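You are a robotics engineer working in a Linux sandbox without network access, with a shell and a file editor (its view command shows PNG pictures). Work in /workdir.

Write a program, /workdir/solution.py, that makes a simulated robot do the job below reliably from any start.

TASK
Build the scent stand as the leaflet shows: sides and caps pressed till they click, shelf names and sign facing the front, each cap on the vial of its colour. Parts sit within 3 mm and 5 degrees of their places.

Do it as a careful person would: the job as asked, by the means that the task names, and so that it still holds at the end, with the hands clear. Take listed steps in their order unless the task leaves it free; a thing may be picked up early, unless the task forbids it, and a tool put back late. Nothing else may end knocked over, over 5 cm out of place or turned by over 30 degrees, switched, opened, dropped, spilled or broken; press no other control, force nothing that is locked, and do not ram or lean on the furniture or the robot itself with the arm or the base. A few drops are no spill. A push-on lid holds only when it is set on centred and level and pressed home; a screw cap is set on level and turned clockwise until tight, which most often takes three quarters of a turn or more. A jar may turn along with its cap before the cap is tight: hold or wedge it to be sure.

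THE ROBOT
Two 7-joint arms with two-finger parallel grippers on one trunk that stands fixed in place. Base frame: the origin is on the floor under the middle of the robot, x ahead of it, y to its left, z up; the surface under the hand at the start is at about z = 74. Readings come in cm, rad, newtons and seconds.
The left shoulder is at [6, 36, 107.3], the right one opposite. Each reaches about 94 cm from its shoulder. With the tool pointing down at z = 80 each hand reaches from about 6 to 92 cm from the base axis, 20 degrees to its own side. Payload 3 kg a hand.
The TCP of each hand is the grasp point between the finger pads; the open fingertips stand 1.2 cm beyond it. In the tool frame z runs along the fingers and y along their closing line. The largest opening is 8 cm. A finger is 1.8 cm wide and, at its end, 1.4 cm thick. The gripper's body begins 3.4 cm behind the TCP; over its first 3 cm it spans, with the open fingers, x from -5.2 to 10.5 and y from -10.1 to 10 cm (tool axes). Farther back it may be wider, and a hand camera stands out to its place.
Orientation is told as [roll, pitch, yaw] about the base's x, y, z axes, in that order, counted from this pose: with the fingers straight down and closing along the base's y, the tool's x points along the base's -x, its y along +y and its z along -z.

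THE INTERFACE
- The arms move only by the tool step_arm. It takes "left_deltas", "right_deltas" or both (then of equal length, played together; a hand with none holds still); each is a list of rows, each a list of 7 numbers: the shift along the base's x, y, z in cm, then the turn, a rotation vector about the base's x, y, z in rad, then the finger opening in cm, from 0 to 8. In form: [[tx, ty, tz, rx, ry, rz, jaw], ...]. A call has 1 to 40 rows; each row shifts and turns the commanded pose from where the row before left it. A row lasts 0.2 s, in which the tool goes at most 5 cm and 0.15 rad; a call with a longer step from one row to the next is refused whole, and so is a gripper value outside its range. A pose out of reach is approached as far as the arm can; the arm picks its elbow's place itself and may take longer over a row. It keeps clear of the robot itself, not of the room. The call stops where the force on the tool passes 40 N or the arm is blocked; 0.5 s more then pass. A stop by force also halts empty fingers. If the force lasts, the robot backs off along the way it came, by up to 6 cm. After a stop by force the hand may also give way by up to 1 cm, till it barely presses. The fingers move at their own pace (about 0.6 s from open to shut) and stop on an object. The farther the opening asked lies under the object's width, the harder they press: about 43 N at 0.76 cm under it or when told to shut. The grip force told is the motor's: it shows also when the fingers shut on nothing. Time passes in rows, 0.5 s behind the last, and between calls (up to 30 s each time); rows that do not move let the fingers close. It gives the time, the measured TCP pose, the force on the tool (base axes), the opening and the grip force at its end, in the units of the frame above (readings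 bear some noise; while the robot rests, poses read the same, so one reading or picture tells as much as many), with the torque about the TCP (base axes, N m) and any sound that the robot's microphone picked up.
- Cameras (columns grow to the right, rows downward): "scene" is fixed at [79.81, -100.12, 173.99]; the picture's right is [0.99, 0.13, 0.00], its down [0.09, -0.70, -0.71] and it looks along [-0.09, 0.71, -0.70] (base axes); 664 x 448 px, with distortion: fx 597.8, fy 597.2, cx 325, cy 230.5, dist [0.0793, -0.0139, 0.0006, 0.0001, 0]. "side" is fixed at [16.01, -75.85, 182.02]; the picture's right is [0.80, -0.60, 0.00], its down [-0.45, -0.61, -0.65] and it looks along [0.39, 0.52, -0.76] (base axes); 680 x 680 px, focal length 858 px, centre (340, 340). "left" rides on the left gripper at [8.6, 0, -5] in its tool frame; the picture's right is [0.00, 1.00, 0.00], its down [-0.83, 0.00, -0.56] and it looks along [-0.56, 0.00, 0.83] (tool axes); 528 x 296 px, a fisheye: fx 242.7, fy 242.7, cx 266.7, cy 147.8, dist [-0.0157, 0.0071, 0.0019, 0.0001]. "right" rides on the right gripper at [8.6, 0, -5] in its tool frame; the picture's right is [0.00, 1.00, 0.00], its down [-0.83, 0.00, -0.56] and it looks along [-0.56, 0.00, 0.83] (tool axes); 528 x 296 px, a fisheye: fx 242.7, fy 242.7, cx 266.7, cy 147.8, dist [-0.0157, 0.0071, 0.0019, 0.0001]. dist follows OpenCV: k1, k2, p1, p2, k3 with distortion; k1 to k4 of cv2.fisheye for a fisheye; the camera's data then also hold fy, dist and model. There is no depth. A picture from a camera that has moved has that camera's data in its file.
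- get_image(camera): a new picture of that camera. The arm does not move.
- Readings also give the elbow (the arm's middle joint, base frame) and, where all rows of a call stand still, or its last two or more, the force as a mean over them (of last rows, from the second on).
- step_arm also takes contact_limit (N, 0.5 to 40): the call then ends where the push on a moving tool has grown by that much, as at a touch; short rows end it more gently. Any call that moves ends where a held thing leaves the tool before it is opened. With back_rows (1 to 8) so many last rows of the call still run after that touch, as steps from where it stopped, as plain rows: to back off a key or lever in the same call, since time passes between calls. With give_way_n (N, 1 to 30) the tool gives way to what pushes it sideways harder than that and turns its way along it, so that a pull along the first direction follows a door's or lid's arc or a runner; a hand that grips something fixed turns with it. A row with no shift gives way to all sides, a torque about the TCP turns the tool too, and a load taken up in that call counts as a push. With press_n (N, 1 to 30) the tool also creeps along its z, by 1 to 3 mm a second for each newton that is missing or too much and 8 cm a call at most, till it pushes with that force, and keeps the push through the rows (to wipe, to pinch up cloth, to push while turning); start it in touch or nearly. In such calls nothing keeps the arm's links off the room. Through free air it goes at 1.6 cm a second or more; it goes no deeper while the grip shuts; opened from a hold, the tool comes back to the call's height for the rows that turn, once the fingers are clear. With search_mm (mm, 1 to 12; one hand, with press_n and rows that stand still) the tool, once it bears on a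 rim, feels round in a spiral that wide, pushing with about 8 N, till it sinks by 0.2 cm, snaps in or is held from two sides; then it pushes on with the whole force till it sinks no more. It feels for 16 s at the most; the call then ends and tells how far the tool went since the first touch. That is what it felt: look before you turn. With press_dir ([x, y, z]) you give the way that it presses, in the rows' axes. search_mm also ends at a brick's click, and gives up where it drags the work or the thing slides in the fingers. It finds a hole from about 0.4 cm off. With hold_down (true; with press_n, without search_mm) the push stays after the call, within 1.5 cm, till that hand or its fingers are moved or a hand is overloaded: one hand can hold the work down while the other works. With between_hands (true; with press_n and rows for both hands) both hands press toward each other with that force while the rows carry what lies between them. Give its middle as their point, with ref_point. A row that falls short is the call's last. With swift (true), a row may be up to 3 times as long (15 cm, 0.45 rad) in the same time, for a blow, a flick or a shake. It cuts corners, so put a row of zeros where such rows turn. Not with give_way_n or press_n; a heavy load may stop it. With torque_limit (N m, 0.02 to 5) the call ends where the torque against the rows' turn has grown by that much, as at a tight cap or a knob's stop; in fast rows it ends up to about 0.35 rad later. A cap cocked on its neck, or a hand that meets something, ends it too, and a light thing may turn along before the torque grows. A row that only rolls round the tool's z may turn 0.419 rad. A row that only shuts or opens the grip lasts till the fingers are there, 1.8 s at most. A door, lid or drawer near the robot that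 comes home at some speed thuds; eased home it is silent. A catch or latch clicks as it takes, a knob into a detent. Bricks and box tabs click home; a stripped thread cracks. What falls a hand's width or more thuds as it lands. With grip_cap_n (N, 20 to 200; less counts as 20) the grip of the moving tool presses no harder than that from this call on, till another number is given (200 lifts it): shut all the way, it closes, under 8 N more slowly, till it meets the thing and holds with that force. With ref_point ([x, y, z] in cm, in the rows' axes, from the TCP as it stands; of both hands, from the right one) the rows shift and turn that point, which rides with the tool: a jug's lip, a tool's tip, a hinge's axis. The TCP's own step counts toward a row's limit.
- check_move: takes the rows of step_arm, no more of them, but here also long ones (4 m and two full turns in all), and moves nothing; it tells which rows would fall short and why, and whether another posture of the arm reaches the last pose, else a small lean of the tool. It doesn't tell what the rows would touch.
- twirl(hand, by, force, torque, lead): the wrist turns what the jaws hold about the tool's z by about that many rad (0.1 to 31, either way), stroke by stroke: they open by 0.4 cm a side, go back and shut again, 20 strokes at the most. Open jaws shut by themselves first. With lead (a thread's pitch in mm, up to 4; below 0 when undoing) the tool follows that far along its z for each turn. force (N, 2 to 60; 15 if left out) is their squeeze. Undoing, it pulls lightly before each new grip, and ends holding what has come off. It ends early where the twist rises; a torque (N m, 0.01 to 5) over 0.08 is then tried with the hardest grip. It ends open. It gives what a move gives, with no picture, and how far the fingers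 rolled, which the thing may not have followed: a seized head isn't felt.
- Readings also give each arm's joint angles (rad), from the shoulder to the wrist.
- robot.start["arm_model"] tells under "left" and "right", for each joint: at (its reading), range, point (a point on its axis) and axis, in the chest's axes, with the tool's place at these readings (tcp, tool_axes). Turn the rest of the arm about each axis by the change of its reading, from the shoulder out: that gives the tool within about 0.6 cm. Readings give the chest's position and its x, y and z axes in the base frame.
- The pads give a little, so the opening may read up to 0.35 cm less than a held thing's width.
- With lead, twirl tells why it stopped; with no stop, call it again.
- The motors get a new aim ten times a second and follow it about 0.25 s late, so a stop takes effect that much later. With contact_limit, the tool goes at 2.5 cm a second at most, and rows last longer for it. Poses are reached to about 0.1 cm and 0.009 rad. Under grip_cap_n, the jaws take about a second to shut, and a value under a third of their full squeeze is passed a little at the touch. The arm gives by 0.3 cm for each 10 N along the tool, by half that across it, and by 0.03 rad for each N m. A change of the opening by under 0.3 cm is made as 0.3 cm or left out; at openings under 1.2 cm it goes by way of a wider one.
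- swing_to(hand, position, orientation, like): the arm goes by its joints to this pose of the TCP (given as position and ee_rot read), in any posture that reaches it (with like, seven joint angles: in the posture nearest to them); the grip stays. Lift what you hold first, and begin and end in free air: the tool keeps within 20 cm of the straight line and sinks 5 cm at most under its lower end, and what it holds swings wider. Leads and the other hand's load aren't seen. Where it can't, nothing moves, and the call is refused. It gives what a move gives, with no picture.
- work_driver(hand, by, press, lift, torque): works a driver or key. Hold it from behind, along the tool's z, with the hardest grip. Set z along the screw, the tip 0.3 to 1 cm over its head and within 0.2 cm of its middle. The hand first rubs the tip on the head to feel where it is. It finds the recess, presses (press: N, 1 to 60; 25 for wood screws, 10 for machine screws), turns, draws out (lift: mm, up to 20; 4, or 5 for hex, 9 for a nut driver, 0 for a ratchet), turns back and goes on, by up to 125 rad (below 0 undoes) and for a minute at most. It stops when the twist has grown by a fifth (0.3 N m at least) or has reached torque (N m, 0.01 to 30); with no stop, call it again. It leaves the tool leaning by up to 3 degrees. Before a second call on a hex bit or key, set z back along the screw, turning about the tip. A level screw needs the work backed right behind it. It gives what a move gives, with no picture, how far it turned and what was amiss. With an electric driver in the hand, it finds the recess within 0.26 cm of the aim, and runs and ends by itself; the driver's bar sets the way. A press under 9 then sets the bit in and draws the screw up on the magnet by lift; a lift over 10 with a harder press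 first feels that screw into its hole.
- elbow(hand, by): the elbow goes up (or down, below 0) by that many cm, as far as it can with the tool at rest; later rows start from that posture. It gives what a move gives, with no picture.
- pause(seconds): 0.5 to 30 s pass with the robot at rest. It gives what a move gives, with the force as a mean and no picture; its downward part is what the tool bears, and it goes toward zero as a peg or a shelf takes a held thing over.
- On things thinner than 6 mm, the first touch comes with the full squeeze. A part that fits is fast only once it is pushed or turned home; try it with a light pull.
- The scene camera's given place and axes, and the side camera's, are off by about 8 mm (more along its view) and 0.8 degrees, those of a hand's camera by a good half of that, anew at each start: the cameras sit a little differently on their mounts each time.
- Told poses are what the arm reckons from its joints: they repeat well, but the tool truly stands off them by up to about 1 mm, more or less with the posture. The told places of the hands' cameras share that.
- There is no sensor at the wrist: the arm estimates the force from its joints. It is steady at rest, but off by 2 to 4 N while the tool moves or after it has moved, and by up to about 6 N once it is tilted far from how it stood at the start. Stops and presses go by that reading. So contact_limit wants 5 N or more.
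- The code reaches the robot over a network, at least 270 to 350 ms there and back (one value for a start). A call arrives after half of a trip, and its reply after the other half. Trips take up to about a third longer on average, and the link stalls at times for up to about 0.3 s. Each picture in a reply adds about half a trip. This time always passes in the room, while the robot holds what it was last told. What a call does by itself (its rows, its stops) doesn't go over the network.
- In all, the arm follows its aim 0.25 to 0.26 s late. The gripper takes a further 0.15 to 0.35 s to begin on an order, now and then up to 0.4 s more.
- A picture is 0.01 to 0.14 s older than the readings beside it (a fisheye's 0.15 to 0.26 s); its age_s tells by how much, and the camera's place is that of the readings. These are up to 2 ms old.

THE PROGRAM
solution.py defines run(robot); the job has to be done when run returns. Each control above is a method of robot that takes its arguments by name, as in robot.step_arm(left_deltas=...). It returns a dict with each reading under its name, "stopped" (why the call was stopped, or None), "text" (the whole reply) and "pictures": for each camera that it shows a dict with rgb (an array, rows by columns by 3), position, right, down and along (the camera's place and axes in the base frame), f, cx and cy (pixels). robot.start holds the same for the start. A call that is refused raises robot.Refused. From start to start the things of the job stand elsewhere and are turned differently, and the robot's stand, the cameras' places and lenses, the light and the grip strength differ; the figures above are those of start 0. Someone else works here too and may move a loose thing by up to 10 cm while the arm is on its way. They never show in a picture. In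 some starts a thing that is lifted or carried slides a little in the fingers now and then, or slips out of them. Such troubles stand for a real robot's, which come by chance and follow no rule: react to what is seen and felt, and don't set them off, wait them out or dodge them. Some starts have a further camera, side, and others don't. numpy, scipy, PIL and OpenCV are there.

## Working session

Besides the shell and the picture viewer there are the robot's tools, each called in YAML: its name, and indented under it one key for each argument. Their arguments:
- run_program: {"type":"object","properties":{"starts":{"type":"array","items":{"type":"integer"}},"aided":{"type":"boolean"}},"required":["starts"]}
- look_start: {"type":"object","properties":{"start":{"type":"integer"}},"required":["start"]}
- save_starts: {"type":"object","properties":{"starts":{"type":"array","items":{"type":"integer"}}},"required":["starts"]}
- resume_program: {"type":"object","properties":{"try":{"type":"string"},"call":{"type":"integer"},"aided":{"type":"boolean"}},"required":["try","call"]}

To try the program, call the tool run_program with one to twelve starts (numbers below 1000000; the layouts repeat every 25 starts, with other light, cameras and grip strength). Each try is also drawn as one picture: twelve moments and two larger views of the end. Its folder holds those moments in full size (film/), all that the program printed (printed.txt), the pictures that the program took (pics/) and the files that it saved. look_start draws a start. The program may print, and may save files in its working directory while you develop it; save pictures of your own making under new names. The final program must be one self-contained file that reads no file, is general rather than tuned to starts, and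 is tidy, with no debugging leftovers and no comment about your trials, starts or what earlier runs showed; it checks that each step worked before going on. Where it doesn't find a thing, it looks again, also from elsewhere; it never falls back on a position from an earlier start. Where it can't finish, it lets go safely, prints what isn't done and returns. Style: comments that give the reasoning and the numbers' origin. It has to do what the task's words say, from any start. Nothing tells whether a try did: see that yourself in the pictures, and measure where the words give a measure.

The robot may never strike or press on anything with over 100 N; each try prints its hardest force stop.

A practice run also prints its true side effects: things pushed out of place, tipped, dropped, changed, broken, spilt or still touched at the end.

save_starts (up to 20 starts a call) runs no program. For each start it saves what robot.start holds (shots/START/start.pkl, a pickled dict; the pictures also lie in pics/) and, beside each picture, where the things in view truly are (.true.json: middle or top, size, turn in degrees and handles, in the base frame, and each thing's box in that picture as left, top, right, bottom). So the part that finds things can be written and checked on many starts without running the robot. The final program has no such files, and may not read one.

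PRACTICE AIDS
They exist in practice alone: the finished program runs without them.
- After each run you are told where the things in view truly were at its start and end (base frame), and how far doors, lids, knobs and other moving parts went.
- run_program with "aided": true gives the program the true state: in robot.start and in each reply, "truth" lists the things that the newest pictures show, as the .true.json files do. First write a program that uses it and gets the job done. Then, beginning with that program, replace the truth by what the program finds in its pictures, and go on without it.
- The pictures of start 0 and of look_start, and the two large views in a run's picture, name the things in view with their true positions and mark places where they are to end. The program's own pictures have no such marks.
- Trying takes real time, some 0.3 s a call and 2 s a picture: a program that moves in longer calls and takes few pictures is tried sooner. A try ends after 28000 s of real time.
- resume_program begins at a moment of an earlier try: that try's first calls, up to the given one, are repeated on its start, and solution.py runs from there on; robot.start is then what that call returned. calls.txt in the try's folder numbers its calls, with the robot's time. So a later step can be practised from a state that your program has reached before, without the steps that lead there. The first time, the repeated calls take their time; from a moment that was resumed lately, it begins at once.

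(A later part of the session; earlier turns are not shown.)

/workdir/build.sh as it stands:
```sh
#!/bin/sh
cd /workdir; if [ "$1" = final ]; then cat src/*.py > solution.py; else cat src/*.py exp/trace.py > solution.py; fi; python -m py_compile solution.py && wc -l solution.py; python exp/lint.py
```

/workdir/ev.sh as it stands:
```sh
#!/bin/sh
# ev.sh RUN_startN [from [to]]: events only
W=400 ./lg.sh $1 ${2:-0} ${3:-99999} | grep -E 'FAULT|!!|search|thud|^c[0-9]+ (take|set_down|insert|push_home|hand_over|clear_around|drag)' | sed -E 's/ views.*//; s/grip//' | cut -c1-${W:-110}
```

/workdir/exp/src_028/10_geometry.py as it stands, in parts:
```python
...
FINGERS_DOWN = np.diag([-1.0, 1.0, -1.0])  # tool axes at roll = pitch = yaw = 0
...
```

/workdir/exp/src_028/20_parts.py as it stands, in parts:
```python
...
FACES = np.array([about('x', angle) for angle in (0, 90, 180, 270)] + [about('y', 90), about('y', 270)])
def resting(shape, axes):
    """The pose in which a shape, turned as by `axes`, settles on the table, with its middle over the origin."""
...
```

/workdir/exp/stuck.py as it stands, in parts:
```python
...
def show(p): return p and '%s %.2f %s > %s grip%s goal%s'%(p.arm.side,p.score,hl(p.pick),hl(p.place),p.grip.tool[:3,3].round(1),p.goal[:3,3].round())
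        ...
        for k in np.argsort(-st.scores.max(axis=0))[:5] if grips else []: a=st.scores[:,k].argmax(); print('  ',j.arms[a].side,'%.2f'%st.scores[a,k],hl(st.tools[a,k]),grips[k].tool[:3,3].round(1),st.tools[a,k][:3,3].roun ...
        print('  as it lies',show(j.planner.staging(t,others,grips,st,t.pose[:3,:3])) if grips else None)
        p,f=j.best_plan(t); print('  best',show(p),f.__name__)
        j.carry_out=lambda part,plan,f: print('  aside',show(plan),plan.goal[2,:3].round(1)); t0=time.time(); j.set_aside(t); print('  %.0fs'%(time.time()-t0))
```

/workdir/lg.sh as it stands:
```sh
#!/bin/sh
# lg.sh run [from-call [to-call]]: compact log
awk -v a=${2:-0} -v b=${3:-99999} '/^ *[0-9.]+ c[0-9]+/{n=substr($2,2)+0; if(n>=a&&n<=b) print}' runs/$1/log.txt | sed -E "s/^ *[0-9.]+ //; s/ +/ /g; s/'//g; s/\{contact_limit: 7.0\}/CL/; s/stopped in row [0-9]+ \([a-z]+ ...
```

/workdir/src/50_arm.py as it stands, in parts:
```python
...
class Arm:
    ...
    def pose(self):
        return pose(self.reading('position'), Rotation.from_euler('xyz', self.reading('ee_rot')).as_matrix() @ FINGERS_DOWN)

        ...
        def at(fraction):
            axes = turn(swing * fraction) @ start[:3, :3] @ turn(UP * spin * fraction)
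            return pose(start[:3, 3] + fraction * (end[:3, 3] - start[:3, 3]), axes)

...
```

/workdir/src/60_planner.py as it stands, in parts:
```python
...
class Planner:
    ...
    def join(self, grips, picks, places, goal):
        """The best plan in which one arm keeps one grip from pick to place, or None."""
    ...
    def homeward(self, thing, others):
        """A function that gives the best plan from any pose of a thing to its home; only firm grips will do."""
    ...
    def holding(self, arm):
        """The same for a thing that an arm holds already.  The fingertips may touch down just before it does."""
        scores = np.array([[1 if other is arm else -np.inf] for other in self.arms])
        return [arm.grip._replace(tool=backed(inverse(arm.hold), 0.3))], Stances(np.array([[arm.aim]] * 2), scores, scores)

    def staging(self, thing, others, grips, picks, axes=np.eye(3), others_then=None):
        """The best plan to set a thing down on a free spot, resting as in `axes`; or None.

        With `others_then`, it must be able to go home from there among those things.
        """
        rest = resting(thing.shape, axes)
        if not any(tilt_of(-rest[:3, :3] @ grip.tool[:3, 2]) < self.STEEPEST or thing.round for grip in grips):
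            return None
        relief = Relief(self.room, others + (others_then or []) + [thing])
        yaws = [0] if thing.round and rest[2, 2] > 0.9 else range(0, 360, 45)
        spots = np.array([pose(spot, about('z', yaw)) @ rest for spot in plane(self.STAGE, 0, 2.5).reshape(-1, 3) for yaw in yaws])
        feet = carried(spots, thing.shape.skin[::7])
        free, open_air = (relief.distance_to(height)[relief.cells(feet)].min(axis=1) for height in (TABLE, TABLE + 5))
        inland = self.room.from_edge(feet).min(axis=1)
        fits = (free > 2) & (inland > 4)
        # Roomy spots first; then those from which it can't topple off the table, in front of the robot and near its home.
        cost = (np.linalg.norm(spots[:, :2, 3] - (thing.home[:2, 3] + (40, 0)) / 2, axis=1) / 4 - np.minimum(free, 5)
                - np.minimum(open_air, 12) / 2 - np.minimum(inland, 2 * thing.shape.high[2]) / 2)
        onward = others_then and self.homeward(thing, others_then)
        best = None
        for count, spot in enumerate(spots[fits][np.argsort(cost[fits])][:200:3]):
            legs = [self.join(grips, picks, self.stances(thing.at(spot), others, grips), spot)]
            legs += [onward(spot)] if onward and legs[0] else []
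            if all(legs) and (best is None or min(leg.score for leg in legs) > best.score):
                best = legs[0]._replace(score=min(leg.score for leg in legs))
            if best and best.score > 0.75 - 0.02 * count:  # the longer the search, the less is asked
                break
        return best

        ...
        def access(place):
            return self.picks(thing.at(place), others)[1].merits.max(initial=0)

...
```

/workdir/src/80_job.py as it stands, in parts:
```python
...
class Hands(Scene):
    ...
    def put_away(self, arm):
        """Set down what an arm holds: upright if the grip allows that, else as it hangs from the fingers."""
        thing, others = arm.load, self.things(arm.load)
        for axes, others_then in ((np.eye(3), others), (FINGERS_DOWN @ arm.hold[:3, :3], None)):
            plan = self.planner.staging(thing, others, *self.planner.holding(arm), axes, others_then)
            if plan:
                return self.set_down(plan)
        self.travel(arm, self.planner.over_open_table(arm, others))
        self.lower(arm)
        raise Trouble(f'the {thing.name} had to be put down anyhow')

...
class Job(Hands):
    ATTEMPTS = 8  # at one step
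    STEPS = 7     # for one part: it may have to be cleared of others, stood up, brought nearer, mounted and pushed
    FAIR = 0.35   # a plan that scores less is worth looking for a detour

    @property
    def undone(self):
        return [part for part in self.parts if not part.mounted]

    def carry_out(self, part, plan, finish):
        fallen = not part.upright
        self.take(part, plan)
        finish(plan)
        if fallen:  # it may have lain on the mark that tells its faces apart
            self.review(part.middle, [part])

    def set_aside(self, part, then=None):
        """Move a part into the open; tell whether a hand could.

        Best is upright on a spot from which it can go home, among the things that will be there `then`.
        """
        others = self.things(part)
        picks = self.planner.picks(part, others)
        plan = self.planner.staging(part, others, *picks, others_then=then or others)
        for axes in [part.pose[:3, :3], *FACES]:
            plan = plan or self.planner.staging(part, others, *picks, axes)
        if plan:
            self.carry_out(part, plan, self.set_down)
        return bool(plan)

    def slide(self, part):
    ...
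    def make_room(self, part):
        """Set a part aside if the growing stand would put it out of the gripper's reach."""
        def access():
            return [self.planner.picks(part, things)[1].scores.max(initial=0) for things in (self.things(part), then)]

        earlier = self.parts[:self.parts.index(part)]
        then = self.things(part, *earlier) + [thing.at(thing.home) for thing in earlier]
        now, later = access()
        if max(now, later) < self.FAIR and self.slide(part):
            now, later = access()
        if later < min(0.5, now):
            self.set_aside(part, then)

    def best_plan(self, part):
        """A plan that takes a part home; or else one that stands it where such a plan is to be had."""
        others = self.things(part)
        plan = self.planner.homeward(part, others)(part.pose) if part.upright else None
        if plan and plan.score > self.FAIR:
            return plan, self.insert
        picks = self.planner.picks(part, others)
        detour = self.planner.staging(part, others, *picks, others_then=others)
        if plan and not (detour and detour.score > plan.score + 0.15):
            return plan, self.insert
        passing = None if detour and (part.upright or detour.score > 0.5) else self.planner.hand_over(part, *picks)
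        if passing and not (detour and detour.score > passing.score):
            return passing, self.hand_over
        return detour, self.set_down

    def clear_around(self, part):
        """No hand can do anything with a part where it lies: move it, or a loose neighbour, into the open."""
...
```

```bash
cd /workdir && python - <<'E'
from exp.sub import *
sub('60_planner.py','''    def staging(self, thing, others, grips, picks, axes=np.eye(3), others_then=None):
        """The best plan to set a thing down on a free spot, resting as in `axes`; or None.

        With `others_then`, it must be able to go home from there among those things.
        """
        rest = resting(thing.shape, axes)
''','''    def staging(self, thing, others, grips, picks, then, axes=None):
        """The best plan to set a thing down on a free spot; or None.

        It stands upright and can go home from there, among the things that will be there `then`.
        If it is to rest as in `axes` instead, it need only be possible to take it again.
        """
        def retaking(spot):
            stances = self.stances(thing.at(spot), then, grips)
            return self.join(grips, stances, stances, spot)

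        rest = resting(thing.shape, np.eye(3) if axes is None else axes)
''')
sub('60_planner.py','others + (others_then or []) + [thing])','others + then + [thing])')
sub('60_planner.py','''        onward = others_then and self.homeward(thing, others_then)
''','''        onward = self.homeward(thing, then) if axes is None else retaking
''')
sub('60_planner.py','if onward and legs[0] else []','if legs[0] else []')
sub('80_job.py','''        for axes, others_then in ((np.eye(3), others), (FINGERS_DOWN @ arm.hold[:3, :3], None)):
            plan = self.planner.staging(thing, others, *self.planner.holding(arm), axes, others_then)
''','''        for axes in (None, FINGERS_DOWN @ arm.hold[:3, :3]):
            plan = self.planner.staging(thing, others, *self.planner.holding(arm), self.when_due(thing), axes)
''')
sub('80_job.py','''    def set_aside(self, part, then=None):
        """Move a part into the open; tell whether a hand could.

        Best is upright on a spot from which it can go home, among the things that will be there `then`.
        """
        others = self.things(part)
        picks = self.planner.picks(part, others)
        plan = self.planner.staging(part, others, *picks, others_then=then or others)
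        for axes in [part.pose[:3, :3], *FACES]:
            plan = plan or self.planner.staging(part, others, *picks, axes)
        if plan:
            self.carry_out(part, plan, self.set_down)
        return bool(plan)
''','''    def set_aside(self, part):
        """Move a part into the open: upright, or else as it lies, or else on any face.  Tell whether a hand could."""
        others = self.things(part)
        picks = self.planner.picks(part, others)
        for axes in (None, part.pose[:3, :3], *FACES):
            plan = self.planner.staging(part, others, *picks, self.when_due(part), axes)
            if plan:
                self.carry_out(part, plan, self.set_down)
                return True
        return False
''')
sub('80_job.py','''            return [self.planner.picks(part, things)[1].scores.max(initial=0) for things in (self.things(part), then)]

        earlier = self.parts[:self.parts.index(part)]
        then = self.things(part, *earlier) + [thing.at(thing.home) for thing in earlier]
        now, later = access()
''','''            return [self.planner.picks(part, things)[1].scores.max(initial=0)
                    for things in (self.things(part), self.when_due(part))]

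        now, later = access()
''')
sub('80_job.py','self.set_aside(part, then)','self.set_aside(part)')
sub('80_job.py','*picks, others_then=others)','*picks, others)')
sub('70_scene.py','''    @property
    def stand(self):
''','''    def when_due(self, part):
        """The other things as they will stand when a part's turn comes."""
        earlier = self.parts[:self.parts.index(part)]
        return self.things(part, *earlier) + [thing.at(thing.home) for thing in earlier]

    @property
    def stand(self):
''')
E
python - <<'E'
import re
a=open('/workdir/exp/stuck.py').read()
a=a.replace("j.planner.staging(t,others,grips,st,t.pose[:3,:3])","j.planner.staging(t,others,grips,st,others,t.pose[:3,:3])")
a=a.replace("t0=time.time(); j.set_aside(t);","t0=time.time(); j.set_aside(t); j.drag=lambda part,plan: print('  drag',show(plan),(plan.goal-part.pose)[:2,3].round(1)); print('  clear_around:'); j.clear_around(t);")
open('/workdir/exp/stuck.py','w').write(a)
E
python -m exp.stuck 028_start83 482 "sign"; cat par.sh
```

```text
sign [52.5  0.1 74.9] [[-0.08, -0.0, -1.0], [-1.0, 0.0, 0.08], [0.0, 1.0, -0.0]] 0
  as it lies None
  best None set_down
  clear_around:
  drag right 1.00 h-0 l-10 > h-0 l-10 grip[-0.   2.6  1.9] goal[49.  3. 75.] [-5.2  3. ]
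  4s
#!/bin/sh
# par.sh module args: run two halves in parallel
export OMP_NUM_THREADS=1 OPENBLAS_NUM_THREADS=1; m=$1; shift
python -m exp.$m 0 "$@" > v/o0.txt 2>&1 & python -m exp.$m 1 "$@" > v/o1.txt 2>&1; wait; cat v/o0.txt v/o1.txt | sed 's/array//g'
```

```bash
cd /workdir && ls runs/028_start83/ck*.pkl runs/028_start81/ck*.pkl | tr '\n' ' '; ./build.sh; echo /workdir/runs/028_start83/ck482.pkl > resume.txt; sed -n 480,484p runs/028_start83/calls.txt | cut -c1-150; (for i in 0 1; do :; done); ls runs | grep -E "^02[245]" | tr '\n' ' '
```

```text
runs/028_start81/ck036.pkl runs/028_start81/ck066.pkl runs/028_start81/ck097.pkl runs/028_start81/ck116.pkl runs/028_start81/ck133.pkl runs/028_start81/ck142.pkl runs/028_start81/ck160.pkl runs/028_start81/ck194.pkl runs/028_start81/ck209.pkl runs/028_start81/ck256.pkl runs/028_start81/ck276.pkl runs/028_start81/ck298.pkl runs/028_start81/ck320.pkl runs/028_start81/ck342.pkl runs/028_start81/ck362.pkl runs/028_start81/ck382.pkl runs/028_start83/ck155.pkl runs/028_start83/ck185.pkl runs/028_start83/ck226.pkl runs/028_start83/ck256.pkl runs/028_start83/ck276.pkl runs/028_start83/ck306.pkl runs/028_start83/ck320.pkl runs/028_start83/ck339.pkl runs/028_start83/ck371.pkl runs/028_start83/ck387.pkl runs/028_start83/ck407.pkl runs/028_start83/ck444.pkl runs/028_start83/ck463.pkl runs/028_start83/ck482.pkl runs/028_start83/ck496.pkl runs/028_start83/ck512.pkl runs/028_start83/ck526.pkl runs/028_start83/ck541.pkl runs/028_start83/ck555.pkl runs/028_start83/ck569.pkl 2431 solution.py
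UNDEFINED {'uniform', 'permutation', 'default_rng', 'choice', 'gumbel'}
long lines [465, 1054, 1266, 1487, 1555]
480 1524.1 s swing_to
481 1526.1 s step_arm
482 1526.5 s get_image
483 1533.2 s step_arm
484 1533.5 s get_image
022_start1 022_start10 022_start12 022_start13 022_start14 022_start15 022_start16 022_start17 022_start18 022_start2 022_start4 022_start7 024_start25 024_start28 024_start30 024_start31 024_start33 024_start36 024_start44 024_start45 024_start46 024_start47 024_start48 024_start49 025_start51 025_start52 025_start53 025_start54 025_start57 025_start58 025_start59 025_start60 025_start62 025_start63 025_start64 025_start65 
```

resume_program:
  try: "028_start83"
  call: 482

```text
start 83: the program ran to its end; ended at 2337 s after 309 calls; force stops 0; side effects: none; picture: runs/029_start83/film.png
truly, at the start (base frame, cm): stand board middle [69.3, -2.6, 74.9], turned -86.0 degrees; brown shelf middle [77.6, 20.0, 74.9], turned -2.0 degrees; orange vial middle [86.2, -25.9, 76.9], turned -148.0 degrees; blue vial middle [72.2, -24.6, 76.9], turned -1.0 degrees; pink shelf middle [85.2, -3.2, 74.9], turned -91.0 degrees; red vial middle [74.4, -41.1, 76.9], turned -35.0 degrees; purple vial middle [76.2, -35.4, 76.9], turned -20.0 degrees; cream shelf middle [72.0, 13.3, 74.9], turned 0.0 degrees; yellow vial middle [76.1, -30.3, 76.9], turned -3.0 degrees; green vial middle [80.0, -24.5, 76.9], turned -10.0 degrees; name board middle [73.7, -18.3, 76.1], turned 172.0 degrees; stepped side middle [63.6, 38.3, 82.5], turned -73.0 degrees; stepped side middle [65.4, 32.6, 82.5], turned -73.0 degrees; orange cap middle [58.2, -30.2, 74.9], turned -101.0 degrees; blue cap middle [51.9, -30.6, 74.9], turned 18.0 degrees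; red cap middle [54.5, -21.1, 74.9], turned -106.0 degrees
truly, at the end (base frame, cm): stand board middle [69.2, -2.6, 74.9], turned -86.0 degrees; brown shelf middle [63.2, -3.1, 78.5], turned -86.0 degrees; orange vial middle [62.9, 0.9, 81.3], turned -150.0 degrees; blue vial middle [63.5, -7.0, 81.3], turned -50.0 degrees; pink shelf middle [68.4, -2.7, 81.5], turned -86.0 degrees; red vial middle [68.2, 1.3, 84.3], turned 49.0 degrees; purple vial middle [68.7, -6.7, 84.3], turned 55.0 degrees; cream shelf middle [73.6, -2.3, 84.5], turned -86.0 degrees; yellow vial middle [73.4, 1.6, 87.3], turned -94.0 degrees; green vial middle [74.0, -6.4, 87.3], turned -91.0 degrees; name board middle [76.9, -2.0, 91.4], turned -86.0 degrees; stepped side middle [69.8, -11.1, 82.7], turned -86.0 degrees; stepped side middle [68.6, 5.9, 82.7], turned -86.0 degrees; orange cap middle [62.9, 0.9, 83.8], turned 72.0 degrees; blue cap middle [63.5, -7.0, 83.8], turned 164.0 degrees; red cap middle [68.2, 1.3, 86.8], turned -42.0 degrees
```

```bash
cd /workdir && W=200 ./lg.sh 029_start83 482 560 | head -70
```

```text
c482 clear_around sign
c482 drag sign right 1.00 h-0 l-10 > h-0 l-10 grip[0 2.6 1.9][49 3 75]
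c485 fit 485 sign [.05 .05 -.04] [0 0 .1] s.97/.97 n183
c487 r CL [52.80 .13 77.42] F [-.2 .1 .5] open 0 
c488 r {P8} [52.80 .15 77.13] F [-2.8 -1.5 8.8] open 0 
c489 r {P8} [47.75 3.12 77.13] F [.9 -1.7 8.2] open 0 
c490 r relax [47.71 3.10 77.23] F [-.5 -.6 .6] open 0 
c492 fit 492 sign [.02 -.21 0] [0 0 5.1] s.18/.15 n183
c492 !! drag the sign did not stay where it was left
c492 recover
c494 r relax [58.01 -68.03 112.02] F [-.6 -.4 -.2] open 0 
c495 l relax [58.06 67.92 111.97] F [-.5 1.6 -.8] open 6.08 
c495 review 
c504 seek sign 
c504 search sign .81 [47.6 2.8 74.9] up[0 -1.0 0] views [497, 500, 502, 504]
c511 search sign .79 [47.6 2.8 74.9] up[0 -1.0 0] views [502, 504, 506, 509, 511]
c511 checks purple cap .89/.10, pink shelf .87/.14, brown shelf .78/.20
c511 marks {sign: [-6.2, .0, -6.3, .0, -6.2, .0, -6.3, .0, -6.2, .0, -6.3, .0, -6.2, .0, -6.3, .0, -6.2, .0, -6.3, 0]}
c511 take sign right 1.00 h97 l-20 > h125 l73 grip[.3 .8 2.1][48 -1 115]
c513 r {hand: right, by: np.float64(32.6618156262018)} [47.53 3.17 82.38] F [-.5 .1 1.4] open 5.49 
c514 fit 514 sign [-.07 -.01 .06] [0 0 0] s1.00/1.00 n106
c516 r CL [47.53 3.07 75.74] F [-.3 .6 1.4] open 5.49 
c517 r [47.51 3.08 75.75] F [0 .8 1.5] open 4.16 
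c519 held 519 sign [0 0 0] [0 0 .0] s.97
c519 hand_over right 1.00 h97 l-20 > h125 l73 grip[.3 .8 2.1][48 -1 115]
c521 held 521 sign [0 0 0] [0 0 0] s1.00
c524 l CL [50.51 2.48 112.78] F [.5 2.0 -1.9] open 3.15 
c525 l [50.54 2.48 112.76] F [.7 1.5 -1.9] open 1.79 
c526 r [50.46 -.65 114.79] F [1.5 .7 -.1] open 5.46 
c527 put_away 
c527 set_down left .80 h40 l-51 > h-0 l-30 grip[-3.2 0 3.9][55 20 74]
c530 held 530 sign [0 .00 0] [0 .0 0] s1.00
c532 l CL [58.11 19.96 77.62] F [-1.7 0 -1.2] open 1.79 TOUCH
c533 l [58.11 19.96 77.62] F [-2.0 0 -1.3] open 3.09 
c535 fit 535 sign [0 -.03 .02] [0 0 .1] s.58/.58 n98
c535 review 
c545 seek sign 
c545 search sign .80 [55.0 19.9 76.1] up[0 0 1.0] views [538, 541, 543, 545]
c552 search sign .78 [55.0 20.0 76.1] up[0 0 1.0] views [543, 545, 547, 550, 552]
c552 checks rack .90/.16
c552 marks {sign: [-.3, -1.9, -.2, 2.2]}
c552 take sign right .98 h-0 l10 > h94 l10 grip[3.0 0 2.4][77 -2 89]
c554 fit 554 sign [.01 .11 .06] [0 0 -.1] s.98/.98 n106
c556 r CL [52.08 20.06 76.46] F [-1.3 -1.1 2.4] open 3.12 
c557 r [52.03 20.16 76.43] F [-.7 -.5 2.1] open 1.79 
c559 held 559 sign [0 0 0] [0 .0 0] s.88
c559 insert right .98 h-0 l10 > h94 l10 grip[3.0 0 2.4][77 -2 89]
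```

```bash
cd /workdir && echo /workdir/runs/028_start81/ck276.pkl > resume.txt; (export OMP_NUM_THREADS=1 OPENBLAS_NUM_THREADS=1; python -m exp.t_prep $(ls runs | grep -E "^(024|025)|028_start80") > v/prep.txt 2>&1 &) ; sleep 1
```

```text
(no output)
```

resume_program:
  try: "028_start81"
  call: 276

```text
start 81: the program ran to its end; ended at 1988 s after 439 calls; force stops 0; side effects: none; picture: runs/030_start81/film.png
truly, at the start (base frame, cm): stand board middle [55.4, 7.6, 74.9], turned -13.0 degrees; brown shelf middle [61.9, 31.1, 74.9], turned -7.0 degrees; orange vial middle [72.9, -21.7, 76.9], turned -6.0 degrees; blue vial middle [61.5, -13.4, 76.9], turned 6.0 degrees; pink shelf middle [73.3, 8.1, 74.9], turned -85.0 degrees; red vial middle [68.1, -19.5, 76.9], turned -6.0 degrees; purple vial middle [82.8, -19.2, 76.9], turned 16.0 degrees; cream shelf middle [62.0, 23.3, 74.9], turned 0.0 degrees; yellow vial middle [62.8, -19.3, 76.9], turned -158.0 degrees; green vial middle [75.0, -15.4, 76.9], turned -30.0 degrees; name board middle [67.2, -8.5, 76.1], turned -176.0 degrees; stepped side middle [53.1, 48.2, 82.5], turned -85.0 degrees; stepped side middle [53.6, 42.2, 82.5], turned -85.0 degrees; orange cap middle [42.6, -11.7, 74.9], turned -31.0 degrees; blue cap middle [68.1, -13.5, 74.9], turned -109.0 degrees; red cap middle [51.4, -8.9, 74.9], turned -72.0 degrees
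truly, at the end (base frame, cm): stand board middle [55.5, 7.9, 74.9], turned -13.0 degrees; brown shelf middle [54.1, 1.8, 78.5], turned -13.0 degrees; orange vial middle [50.2, 2.7, 81.3], turned 159.0 degrees; blue vial middle [58.0, 0.9, 81.3], turned 32.0 degrees; pink shelf middle [55.3, 7.0, 81.5], turned -13.0 degrees; red vial middle [51.4, 7.9, 84.3], turned -49.0 degrees; purple vial middle [59.3, 6.1, 84.3], turned 83.0 degrees; cream shelf middle [56.5, 12.0, 84.5], turned -13.0 degrees; yellow vial middle [52.7, 12.9, 87.3], turned -79.0 degrees; green vial middle [60.5, 11.2, 87.3], turned 11.0 degrees; name board middle [57.3, 15.4, 91.4], turned -13.0 degrees; stepped side middle [63.7, 5.9, 82.7], turned -13.0 degrees; stepped side middle [47.2, 9.8, 82.7], turned -13.0 degrees; orange cap middle [50.2, 2.7, 83.8], turned -137.0 degrees; blue cap middle [58.0, 0.9, 83.8], turned -53.0 degrees; red cap middle [51.4, 7.9, 86.8], turned -60.0 degrees
```

```bash
cd /workdir && ./ev.sh 030_start81 | cut -c1-160 | head -24; cat v/prep.txt | cut -c1-220
```

```text
c276 take pink shelf left .60 h13 l-15 > h180 l8 [0 -.1 2.3][32 -20 74]
c285 set_down left .60 h13 l-15 > h180 l8 [0 -.1 2.3][32 -20 74]
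c303 search pink shelf .90 [32.5 -20.0 74.9] up[0 .0 1.0]
c310 search pink shelf .90 [32.5 -20.0 74.9] up[0 0 1.0]
c312 take pink shelf left 1.00 h-90 l-0 > h167 l-0 [0 .0 1.5][55 7 81]
c320 insert left 1.00 h-90 l-0 > h167 l-0 [0 .0 1.5][55 7 81]
c330 take cream shelf right 1.00 h90 l-10 > h167 l-10 [-.1 0 1.6][57 12 84]
c339 insert right 1.00 h90 l-10 > h167 l-10 [-.1 0 1.6][57 12 84]
c349 clear_around sign
c349 take green vial right 1.00 h51 l10 > h-135 l10 [-.1 0 3.6][35 -8 74]
c356 set_down right 1.00 h51 l10 > h-135 l10 [-.1 0 3.6][35 -8 74]
c363 clear_around sign
c363 take sign right .20 h176 l-5 > h86 l-5 [-5.9 -.8 2.1][35 15 75]
c370 set_down right .20 h176 l-5 > h86 l-5 [-5.9 -.8 2.1][35 15 75]
c387 search sign .82 [32.5 14.9 74.9] up[0 -1.0 0]
c393 search sign .85 [32.6 14.9 74.9] up[0 -1.0 0]
c393 take sign right 1.00 h86 l-20 > h-48 l-54 [.3 -.8 2.1][49 -1 114]
c397 !! take the right arm stopped in row 6 (right hand): the force on the tool changed by as much as was aske
c410 search sign .76 [28.9 5.7 74.9] up[0 -1.0 0]
c418 search sign .79 [29.0 5.7 74.9] up[0 -1.0 0]
c418 take sign left 1.00 h-93 l-25 > h25 l-17 [-.4 -.8 2.1][49 1 114]
c425 hand_over left 1.00 h-93 l-25 > h25 l-17 [-.4 -.8 2.1][49 1 114]
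c433 set_down right .60 h26 l20 > h-0 l30 [3.1 0 3.3][48 30 74]
c454 search sign .86 [47.5 30.0 76.1] up[0 0 1.0]
024/25 | pishe aside 0.69 l20 f0.6 | // | risid aside 1.00 l0 f0.7 | crshe aside 0.80 l20 f0.6 | sisig 0.44 |  | 26s
024/28 | pishe aside 0.66 l20 f1.5 | sisig aside 0.86 l-5 f0.2 | // | crshe aside 0.60 l12 f0.4 |  | 27s
024/30 | pishe aside 1.00 l16 f0.5 | orvia aside 0.60 l15 f0.1 | // | crshe aside 0.90 l-0 f0.3 | sisig aside 0.60 l-10 f0.9 |  | 30s
024/31 | // | pishe aside 0.80 l4 f1.2 |  | 29s
024/33 | pishe aside 0.76 l20 f1.5 | sisig aside 0.80 l-5 f0.2 | // | crshe aside 0.80 l16 f0.5 |  | 28s
024/36 | pishe aside 0.80 l12 f0.4 | // | crshe aside 0.76 l-4 f1.2 |  | 28s
024/44 | pishe aside 0.74 l20 f0.6 | sisig aside 0.80 l-15 f0.1 | // | orvia 0.38 |  | 25s
024/45 | pishe aside 0.32 l20 f1.5 | // |  | 26s
024/46 | sisig aside 0.80 l-15 f0.0 | // | pishe aside 0.60 l-20 f1.5 |  | 29s
024/47 | pishe aside 0.80 l16 f0.5 | sisig aside 1.00 l-5 f0.2 | // | grvia 0.40 |  | 25s
024/48 | pishe aside 0.60 l20 f0.6 | sisig aside 0.94 l-5 f0.4 | // | crshe 0.40 | grvia 0.41 |  | 25s
024/49 | pishe aside 0.62 l20 f0.6 | sisig aside 1.00 l-5 f0.0 | // | crshe aside 0.97 l12 f0.4 |  | 27s
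025/51 | pishe aside 0.56 l20 f1.5 | sisig aside 0.80 l-5 f0.4 | // | risid 0.48 | crshe aside 0.64 l8 f0.4 |  | 24s
025/52 | DRAG pishe [-2.5  4.3] 0.20 l-36 | pishe aside 0.80 l20 f1.5 | sisig aside 0.80 l-10 f0.4 | orvia aside 0.82 l15 f0.1 | // | lesid aside 1.00 l-0 f0.7 |  | 26s
025/53 | pishe aside 0.64 l20 f1.5 | sisig aside 0.83 l-5 f0.2 | // | crshe aside 0.80 l16 f0.5 |  | 27s
025/54 | // |  | 24s
025/57 | pishe aside 0.60 l8 f0.4 | sisig aside 1.00 l-5 f0.2 | // | crshe aside 0.80 l12 f0.4 |  | 24s
025/58 | pishe aside 0.77 l20 f1.5 | sisig aside 0.80 l-5 f0.2 | // | crshe aside 0.80 l16 f0.5 |  | 24s
025/59 | pishe aside 1.00 l20 f0.6 | // | crshe aside 1.00 l-20 f0.6 | sisig aside 0.60 l-20 f0.9 |  | 26s
025/60 | pishe aside 0.68 l20 f0.6 | // |  | 21s
025/62 | // | lesid aside 0.83 l-5 f0.7 | risid aside 1.00 l10 f0.5 |  | 23s
025/63 | DRAG pishe [-2.6  1.5] 0.13 l-32 | pishe aside 0.34 l20 f0.6 | sisig aside 0.80 l-5 f0.2 | // | crshe 0.40 |  | 26s
025/64 | pishe aside 1.00 l16 f0.5 | // | crshe aside 0.80 l12 f0.4 | sisig 0.40 |  | 23s
025/65 | pishe aside 0.80 l20 f0.6 | sisig aside 0.92 l-5 f0.2 | // | crshe aside 0.80 l-0 f1.2 |  | 22s
028/80 | pishe aside 1.00 l16 f0.5 | orvia aside 0.20 l15 f0.1 | // | crshe aside 0.80 l-0 f0.3 | sisig 0.40 |  | 36s
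```

```bash
cd /workdir && W=200 ./lg.sh 030_start81 393 400; ./ev.sh 030_start81 | cut -c1-160 | tail -n +25 | grep -v -E "take|insert" | head; grep -v "^ *$" runs/030_start81/printed.txt | head
```

```text
c393 search sign .85 [32.6 14.9 74.9] up[0 -1.0 0] views [385, 387, 389, 391, 393]
c393 marks {sign: [6.6, .0, -9.6, 0]}
c393 take sign right 1.00 h86 l-20 > h-48 l-54 grip[.3 -.8 2.1][49 -1 114]
c395 fit 395 sign [-.03 .05 .07] [0 0 0] s.97/.97 n120
c397 r CL [32.63 15.30 77.25] F [.8 .1 .8] open 5.47 TOUCH
c397 !! take the right arm stopped in row 6 (right hand): the force on the tool changed by as much as was asked; the commanded pose now lies on the rows line, as far along as the tool got
c397 recover
c399 r relax [57.99 -68.03 112.01] F [1.1 -.5 -1.3] open 5.47 
c400 l relax [58.03 67.97 112.03] F [1.0 1.0 -.6] open 7.98 
c400 review 
c462 search sign .87 [47.5 30.0 76.1] up[0 0 1.0]
c603 l {P10, search_mm: 4} [50.03 2.61 84.77] F [1.2 .6 8.8] open 2.58 went since the first touch: [-.14, .1, 
```

```bash
cd /workdir && echo "{'random':{'side':.4,'shelf':.5,'sign':.7,'vial':.3,'cap':.25},'seed':2}" > faults.txt && ./build.sh
```

```text
2431 solution.py
UNDEFINED {'default_rng', 'uniform', 'choice', 'permutation', 'gumbel'}
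long lines [465, 1054, 1266, 1487, 1555]
```

run_program:
  starts: [102,88,105,84,85,89,90,91]

```text
start 102: the program ran to its end; ended at 2577 s after 915 calls; force stops 0; side effects: none; picture: runs/031_start102/film.png
truly, at the start (base frame, cm): stand board middle [67.2, -3.0, 74.9], turned 161.0 degrees; brown shelf middle [71.6, 21.8, 74.9], turned -7.0 degrees; orange vial middle [86.9, -23.3, 76.9], turned -15.0 degrees; blue vial middle [72.1, -22.8, 76.9], turned 1.0 degrees; pink shelf middle [86.5, -5.1, 74.9], turned -90.0 degrees; red vial middle [80.8, -29.9, 76.9], turned 17.0 degrees; purple vial middle [91.9, -34.4, 76.9], turned 2.0 degrees; cream shelf middle [72.0, 13.3, 74.9], turned 0.0 degrees; yellow vial middle [74.5, -32.6, 76.9], turned -12.0 degrees; green vial middle [81.9, -24.7, 76.9], turned 3.0 degrees; name board middle [73.2, -18.8, 76.1], turned -180.0 degrees; stepped side middle [62.5, 36.8, 82.5], turned -104.0 degrees; stepped side middle [61.1, 31.0, 82.5], turned -104.0 degrees; orange cap middle [52.7, -32.0, 74.9], turned -154.0 degrees; blue cap middle [72.5, -41.7, 74.9], turned 102.0 degrees; red cap middle [66.8, -25.7, 74.9], turned -79.0 degrees
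truly, at the end (base frame, cm): stand board middle [67.2, -3.0, 74.9], turned 161.0 degrees; brown shelf middle [69.2, 2.8, 78.5], turned 161.0 degrees; orange vial middle [73.0, 1.5, 81.3], turned 178.0 degrees; blue vial middle [65.4, 4.1, 81.3], turned 136.0 degrees; pink shelf middle [67.5, -2.2, 81.5], turned 161.0 degrees; red vial middle [71.3, -3.4, 84.3], turned -139.0 degrees; purple vial middle [63.7, -0.9, 84.3], turned -90.0 degrees; cream shelf middle [65.9, -7.0, 84.5], turned 161.0 degrees; yellow vial middle [69.7, -8.2, 87.3], turned -8.0 degrees; green vial middle [62.1, -5.6, 87.3], turned 167.0 degrees; name board middle [64.7, -10.4, 91.4], turned 161.0 degrees; stepped side middle [59.1, -0.3, 82.7], turned 161.0 degrees; stepped side middle [75.2, -5.7, 82.7], turned 161.0 degrees; orange cap middle [73.0, 1.5, 83.8], turned 138.0 degrees; blue cap middle [65.4, 4.1, 83.8], turned 147.0 degrees; red cap middle [71.3, -3.4, 86.8], turned 46.0 degrees

start 88: the program ran to its end; ended at 2236 s after 767 calls; force stops 0; side effects: none; picture: runs/031_start88/film.png
truly, at the start (base frame, cm): stand board middle [68.7, 1.0, 74.9], turned -89.0 degrees; brown shelf middle [62.6, 26.9, 74.9], turned -4.0 degrees; orange vial middle [85.6, -23.4, 76.9], turned -5.0 degrees; blue vial middle [79.6, -24.0, 76.9], turned 107.0 degrees; pink shelf middle [86.0, 1.2, 74.9], turned -100.0 degrees; red vial middle [75.8, -33.9, 76.9], turned -6.0 degrees; purple vial middle [67.9, -38.2, 76.9], turned 86.0 degrees; cream shelf middle [75.0, 17.3, 74.9], turned 3.0 degrees; yellow vial middle [73.2, -26.9, 76.9], turned -4.0 degrees; green vial middle [73.9, -22.0, 76.9], turned -12.0 degrees; name board middle [73.4, -13.6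, 76.1], turned 180.0 degrees; stepped side middle [59.1, 41.2, 82.5], turned -84.0 degrees; stepped side middle [59.7, 35.2, 82.5], turned -84.0 degrees; orange cap middle [52.0, -10.7, 74.9], turned -174.0 degrees; blue cap middle [62.0, -24.9, 74.9], turned -116.0 degrees; red cap middle [67.6, -20.4, 74.9], turned -76.0 degrees
truly, at the end (base frame, cm): stand board middle [68.6, 1.0, 74.9], turned -89.0 degrees; brown shelf middle [62.6, 0.8, 78.5], turned -89.0 degrees; orange vial middle [62.6, 4.8, 81.3], turned -50.0 degrees; blue vial middle [62.7, -3.2, 81.3], turned -71.0 degrees; pink shelf middle [67.7, 0.9, 81.5], turned -89.0 degrees; red vial middle [67.7, 5.0, 84.3], turned 46.0 degrees; purple vial middle [67.8, -3.1, 84.3], turned -63.0 degrees; cream shelf middle [73.0, 1.1, 84.5], turned -89.0 degrees; yellow vial middle [73.0, 5.1, 87.3], turned -88.0 degrees; green vial middle [73.2, -3.0, 87.3], turned -102.0 degrees; name board middle [76.4, 1.1, 91.4], turned -89.0 degrees; stepped side middle [68.8, -7.5, 82.7], turned -88.0 degrees; stepped side middle [68.5, 9.5, 82.7], turned -89.0 degrees; orange cap middle [62.6, 4.8, 83.8], turned -164.0 degrees; blue cap middle [62.7, -3.2, 83.8], turned -88.0 degrees; red cap middle [67.7, 5.0, 86.8], turned 147.0 degrees

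start 105: the program ran to its end; ended at 1911 s after 670 calls; force stops 0; side effects: none; picture: runs/031_start105/film.png
truly, at the start (base frame, cm): stand board middle [64.2, -6.6, 74.9], turned 177.0 degrees; brown shelf middle [74.2, 16.7, 74.9], turned -1.0 degrees; orange vial middle [85.7, -27.3, 76.9], turned 1.0 degrees; blue vial middle [73.4, -29.6, 76.9], turned 7.0 degrees; pink shelf middle [82.7, -9.4, 74.9], turned 106.0 degrees; red vial middle [68.7, -46.3, 76.9], turned 97.0 degrees; purple vial middle [75.8, -44.5, 76.9], turned -141.0 degrees; cream shelf middle [68.3, 7.7, 74.9], turned 0.0 degrees; yellow vial middle [78.5, -36.6, 76.9], turned 37.0 degrees; green vial middle [78.8, -30.9, 76.9], turned 11.0 degrees; name board middle [70.7, -24.7, 76.1], turned -179.0 degrees; stepped side middle [72.2, 32.3, 82.5], turned -97.0 degrees; stepped side middle [71.5, 26.4, 82.5], turned -97.0 degrees; orange cap middle [50.1, -25.7, 74.9], turned -107.0 degrees; blue cap middle [55.5, -31.0, 74.9], turned -72.0 degrees; red cap middle [66.2, -29.2, 74.9], turned -97.0 degrees
truly, at the end (base frame, cm): stand board middle [64.2, -6.6, 74.9], turned 177.0 degrees; brown shelf middle [64.6, -0.4, 78.5], turned 177.0 degrees; orange vial middle [68.6, -0.6, 81.3], turned 62.0 degrees; blue vial middle [60.6, -0.1, 81.3], turned 130.0 degrees; pink shelf middle [64.4, -5.6, 81.5], turned 177.0 degrees; red vial middle [68.4, -5.8, 84.3], turned -69.0 degrees; purple vial middle [60.4, -5.4, 84.3], turned 39.0 degrees; cream shelf middle [64.1, -10.8, 84.5], turned 177.0 degrees; yellow vial middle [68.1, -11.1, 87.3], turned -142.0 degrees; green vial middle [60.1, -10.6, 87.3], turned -173.0 degrees; name board middle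 [63.8, -14.4, 91.4], turned 176.0 degrees; stepped side middle [55.8, -6.1, 82.7], turned 177.0 degrees; stepped side middle [72.7, -7.0, 82.7], turned 177.0 degrees; orange cap middle [68.6, -0.6, 83.8], turned -73.0 degrees; blue cap middle [60.6, -0.1, 83.8], turned 102.0 degrees; red cap middle [68.4, -5.8, 86.8], turned 23.0 degrees

start 84: the program ran to its end; ended at 2118 s after 752 calls; force stops 1, the hardest at 40 N; side effects: none; picture: runs/031_start84/film.png
truly, at the start (base frame, cm): stand board middle [61.8, -2.2, 74.9], turned -93.0 degrees; brown shelf middle [64.2, 22.6, 74.9], turned 11.0 degrees; orange vial middle [79.6, -31.0, 76.9], turned 16.0 degrees; blue vial middle [63.4, -23.4, 76.9], turned 2.0 degrees; pink shelf middle [77.5, -2.3, 74.9], turned -96.0 degrees; red vial middle [62.9, -36.4, 76.9], turned -7.0 degrees; purple vial middle [76.1, -24.6, 76.9], turned 154.0 degrees; cream shelf middle [58.8, 13.4, 74.9], turned -1.0 degrees; yellow vial middle [63.7, -30.9, 76.9], turned 10.0 degrees; green vial middle [69.5, -26.5, 76.9], turned 61.0 degrees; name board middle [62.0, -18.0, 76.1], turned -180.0 degrees; stepped side middle [69.4, 38.4, 82.5], turned -88.0 degrees; stepped side middle [69.6, 32.4, 82.5], turned -88.0 degrees; orange cap middle [43.8, -29.1, 74.9], turned -174.0 degrees; blue cap middle [69.8, -39.2, 74.9], turned -124.0 degrees; red cap middle [47.3, -12.5, 74.9], turned -78.0 degrees
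truly, at the end (base frame, cm): stand board middle [61.8, -2.2, 74.9], turned -93.0 degrees; brown shelf middle [55.8, -1.8, 78.5], turned -93.0 degrees; orange vial middle [56.0, 2.1, 81.3], turned -76.0 degrees; blue vial middle [55.6, -5.8, 81.3], turned -51.0 degrees; pink shelf middle [60.9, -2.2, 81.5], turned -93.0 degrees; red vial middle [61.2, 1.8, 84.3], turned -141.0 degrees; purple vial middle [60.7, -6.3, 84.3], turned -1.0 degrees; cream shelf middle [66.1, -2.4, 84.5], turned -93.0 degrees; yellow vial middle [66.4, 1.7, 87.3], turned -94.0 degrees; green vial middle [66.0, -6.4, 87.3], turned -69.0 degrees; name board middle [69.5, -2.5, 91.4], turned -93.0 degrees; stepped side middle [61.3, -10.6, 82.7], turned -93.0 degrees; stepped side middle [62.2, 6.3, 82.7], turned -93.0 degrees; orange cap middle [56.0, 2.1, 83.8], turned 53.0 degrees; blue cap middle [55.6, -5.8, 83.8], turned -170.0 degrees; red cap middle [61.2, 1.8, 86.8], turned 116.0 degrees

start 85: the program ran to its end; ended at 1644 s after 598 calls; force stops 0; side effects: none; picture: runs/031_start85/film.png
truly, at the start (base frame, cm): stand board middle [67.0, -8.3, 74.9], turned -94.0 degrees; brown shelf middle [67.0, 16.0, 74.9], turned 2.0 degrees; orange vial middle [80.1, -36.1, 76.9], turned 15.0 degrees; blue vial middle [74.8, -28.7, 76.9], turned 16.0 degrees; pink shelf middle [84.2, -7.6, 74.9], turned -87.0 degrees; red vial middle [72.3, -40.3, 76.9], turned 13.0 degrees; purple vial middle [72.5, -47.7, 76.9], turned 103.0 degrees; cream shelf middle [71.9, 9.1, 74.9], turned 0.0 degrees; yellow vial middle [73.7, -35.1, 76.9], turned 6.0 degrees; green vial middle [85.8, -31.8, 76.9], turned -6.0 degrees; name board middle [77.2, -24.0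, 76.1], turned -179.0 degrees; stepped side middle [71.6, 31.5, 82.5], turned -127.0 degrees; stepped side middle [68.0, 26.7, 82.5], turned -127.0 degrees; orange cap middle [51.3, -31.5, 74.9], turned -77.0 degrees; blue cap middle [65.8, -43.7, 74.9], turned -103.0 degrees; red cap middle [56.4, -23.3, 74.9], turned -93.0 degrees
truly, at the end (base frame, cm): stand board middle [66.9, -8.3, 74.9], turned -94.0 degrees; brown shelf middle [60.9, -7.8, 78.5], turned -94.0 degrees; orange vial middle [61.3, -3.7, 81.3], turned -145.0 degrees; blue vial middle [60.7, -11.7, 81.3], turned -81.0 degrees; pink shelf middle [66.1, -8.1, 81.5], turned -94.0 degrees; red vial middle [66.5, -4.2, 84.3], turned 76.0 degrees; purple vial middle [65.8, -12.0, 84.3], turned 175.0 degrees; cream shelf middle [71.3, -8.5, 84.5], turned -94.0 degrees; yellow vial middle [71.7, -4.5, 87.3], turned -92.0 degrees; green vial middle [71.1, -12.5, 87.3], turned -66.0 degrees; name board middle [74.7, -8.9, 91.4], turned -95.0 degrees; stepped side middle [66.3, -16.7, 82.7], turned -94.0 degrees; stepped side middle [67.6, 0.2, 82.7], turned -94.0 degrees; orange cap middle [61.3, -3.7, 83.8], turned 71.0 degrees; blue cap middle [60.7, -11.7, 83.8], turned -63.0 degrees; red cap middle [66.5, -4.2, 86.8], turned -96.0 degrees

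start 89: the program ran to its end; ended at 2008 s after 706 calls; force stops 0; side effects: none; picture: runs/031_start89/film.png
truly, at the start (base frame, cm): stand board middle [62.7, -3.0, 74.9], turned -92.0 degrees; brown shelf middle [63.9, 21.1, 74.9], turned -4.0 degrees; orange vial middle [81.5, -27.9, 76.9], turned 27.0 degrees; blue vial middle [67.3, -24.5, 76.9], turned 7.0 degrees; pink shelf middle [78.9, -2.1, 74.9], turned -92.0 degrees; red vial middle [79.3, -36.7, 76.9], turned -24.0 degrees; purple vial middle [71.2, -41.1, 76.9], turned -60.0 degrees; cream shelf middle [67.0, 13.3, 74.9], turned 0.0 degrees; yellow vial middle [68.6, -31.4, 76.9], turned -2.0 degrees; green vial middle [74.3, -28.5, 76.9], turned 6.0 degrees; name board middle [70.4, -19.5, 76.1], turned -179.0 degrees; stepped side middle [57.9, 37.1, 82.5], turned -60.0 degrees; stepped side middle [60.8, 31.9, 82.5], turned -60.0 degrees; orange cap middle [49.0, -25.7, 74.9], turned -107.0 degrees; blue cap middle [51.2, -35.1, 74.9], turned -120.0 degrees; red cap middle [61.7, -24.1, 74.9], turned -90.0 degrees
truly, at the end (base frame, cm): stand board middle [62.7, -3.0, 74.9], turned -92.0 degrees; brown shelf middle [56.6, -2.8, 78.5], turned -92.0 degrees; orange vial middle [56.8, 1.2, 81.3], turned 132.0 degrees; blue vial middle [56.5, -6.8, 81.3], turned 55.0 degrees; pink shelf middle [61.9, -2.9, 81.5], turned -92.0 degrees; red vial middle [62.0, 1.1, 84.3], turned 33.0 degrees; purple vial middle [61.8, -7.0, 84.3], turned -2.0 degrees; cream shelf middle [67.0, -3.1, 84.5], turned -92.0 degrees; yellow vial middle [67.2, 0.8, 87.3], turned -134.0 degrees; green vial middle [66.9, -7.1, 87.3], turned -27.0 degrees; name board middle [70.4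, -3.2, 91.4], turned -92.0 degrees; stepped side middle [62.4, -11.5, 82.7], turned -92.0 degrees; stepped side middle [62.9, 5.5, 82.7], turned -92.0 degrees; orange cap middle [56.8, 1.2, 83.8], turned 108.0 degrees; blue cap middle [56.5, -6.8, 83.8], turned -35.0 degrees; red cap middle [62.0, 1.1, 86.8], turned -145.0 degrees

start 90: the program ran to its end; ended at 1412 s after 414 calls; force stops 0; side effects: none; picture: runs/031_start90/film.png
truly, at the start (base frame, cm): stand board middle [68.3, -2.8, 74.9], turned -88.0 degrees; brown shelf middle [60.3, 21.7, 74.9], turned -5.0 degrees; orange vial middle [79.2, -30.1, 76.9], turned -31.0 degrees; blue vial middle [68.3, -25.5, 76.9], turned -6.0 degrees; pink shelf middle [83.0, -7.3, 74.9], turned 91.0 degrees; red vial middle [67.0, -38.7, 76.9], turned -3.0 degrees; purple vial middle [82.1, -37.3, 76.9], turned 35.0 degrees; cream shelf middle [68.2, 13.3, 74.9], turned 4.0 degrees; yellow vial middle [68.6, -33.5, 76.9], turned 0.0 degrees; green vial middle [82.2, -23.5, 76.9], turned -125.0 degrees; name board middle [67.4, -17.4, 76.1], turned 177.0 degrees; stepped side middle [56.1, 36.8, 82.5], turned -99.0 degrees; stepped side middle [55.1, 30.9, 82.5], turned -99.0 degrees; orange cap middle [47.6, -22.2, 74.9], turned -76.0 degrees; blue cap middle [72.6, -38.8, 74.9], turned -88.0 degrees; red cap middle [73.2, -22.3, 74.9], turned 107.0 degrees
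truly, at the end (base frame, cm): stand board middle [68.3, -2.8, 74.9], turned -88.0 degrees; brown shelf middle [62.2, -3.0, 78.5], turned -88.0 degrees; orange vial middle [79.2, -30.1, 76.9], turned -31.0 degrees; blue vial middle [68.3, -25.5, 76.9], turned -6.0 degrees; pink shelf middle [83.9, -6.8, 74.9], turned 94.0 degrees; red vial middle [67.0, -38.7, 76.9], turned -3.0 degrees; purple vial middle [82.1, -37.3, 76.9], turned 35.0 degrees; cream shelf middle [68.2, 13.3, 74.9], turned 4.0 degrees; yellow vial middle [68.6, -33.5, 76.9], turned 0.0 degrees; green vial middle [82.2, -23.5, 76.9], turned -125.0 degrees; name board middle [67.9, -17.4, 76.1], turned -169.0 degrees; stepped side middle [68.6, -11.3, 82.7], turned -88.0 degrees; stepped side middle [68.0, 5.7, 82.7], turned -88.0 degrees; orange cap middle [47.6, -22.2, 74.9], turned -76.0 degrees; blue cap middle [72.6, -38.8, 74.9], turned -88.0 degrees; red cap middle [73.2, -22.3, 74.9], turned 107.0 degrees
Not finished: no hand can get at the pink shelf.  Not in place: pink shelf, cream shelf, sign, orange vial, blue vial, red vial, purple vial, yellow vial, green vial, orange cap, blue cap, red cap, purple cap, yellow cap, green cap.

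start 91: the program ran to its end; ended at 2810 s after 960 calls; force stops 0; side effects: none; picture: runs/031_start91/film.png
truly, at the start (base frame, cm): stand board middle [61.3, 1.4, 74.9], turned -85.0 degrees; brown shelf middle [58.3, 27.6, 74.9], turned -2.0 degrees; orange vial middle [77.1, -20.1, 76.9], turned 23.0 degrees; blue vial middle [63.3, -18.8, 76.9], turned -13.0 degrees; pink shelf middle [76.3, 2.0, 74.9], turned -90.0 degrees; red vial middle [74.0, -26.0, 76.9], turned -6.0 degrees; purple vial middle [70.1, -31.2, 76.9], turned 16.0 degrees; cream shelf middle [65.4, 19.4, 74.9], turned 7.0 degrees; yellow vial middle [68.0, -25.9, 76.9], turned -5.0 degrees; green vial middle [70.9, -18.0, 76.9], turned -47.0 degrees; name board middle [62.0, -13.0, 76.1], turned 180.0 degrees; stepped side middle [74.2, 42.7, 82.5], turned -125.0 degrees; stepped side middle [70.8, 37.8, 82.5], turned -125.0 degrees; orange cap middle [44.4, -12.7, 74.9], turned -65.0 degrees; blue cap middle [48.3, -21.7, 74.9], turned -78.0 degrees; red cap middle [57.5, -19.3, 74.9], turned -94.0 degrees
truly, at the end (base frame, cm): stand board middle [61.3, 1.4, 74.9], turned -85.0 degrees; brown shelf middle [55.3, 0.8, 78.5], turned -85.0 degrees; orange vial middle [55.0, 4.8, 81.3], turned -28.0 degrees; blue vial middle [55.6, -3.3, 81.3], turned -48.0 degrees; pink shelf middle [60.4, 1.3, 81.5], turned -85.0 degrees; red vial middle [60.1, 5.3, 84.3], turned 46.0 degrees; purple vial middle [60.8, -2.7, 84.3], turned -103.0 degrees; cream shelf middle [65.6, 1.8, 84.5], turned -85.0 degrees; yellow vial middle [65.3, 5.8, 87.3], turned 106.0 degrees; green vial middle [66.0, -2.1, 87.3], turned -164.0 degrees; name board middle [69.0,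 2.0, 91.4], turned -85.0 degrees; stepped side middle [62.0, -7.1, 82.7], turned -85.0 degrees; stepped side middle [60.6, 9.9, 82.7], turned -85.0 degrees; orange cap middle [55.0, 4.8, 83.8], turned -82.0 degrees; blue cap middle [55.6, -3.3, 83.8], turned 128.0 degrees; red cap middle [60.1, 5.3, 86.8], turned -150.0 degrees
```

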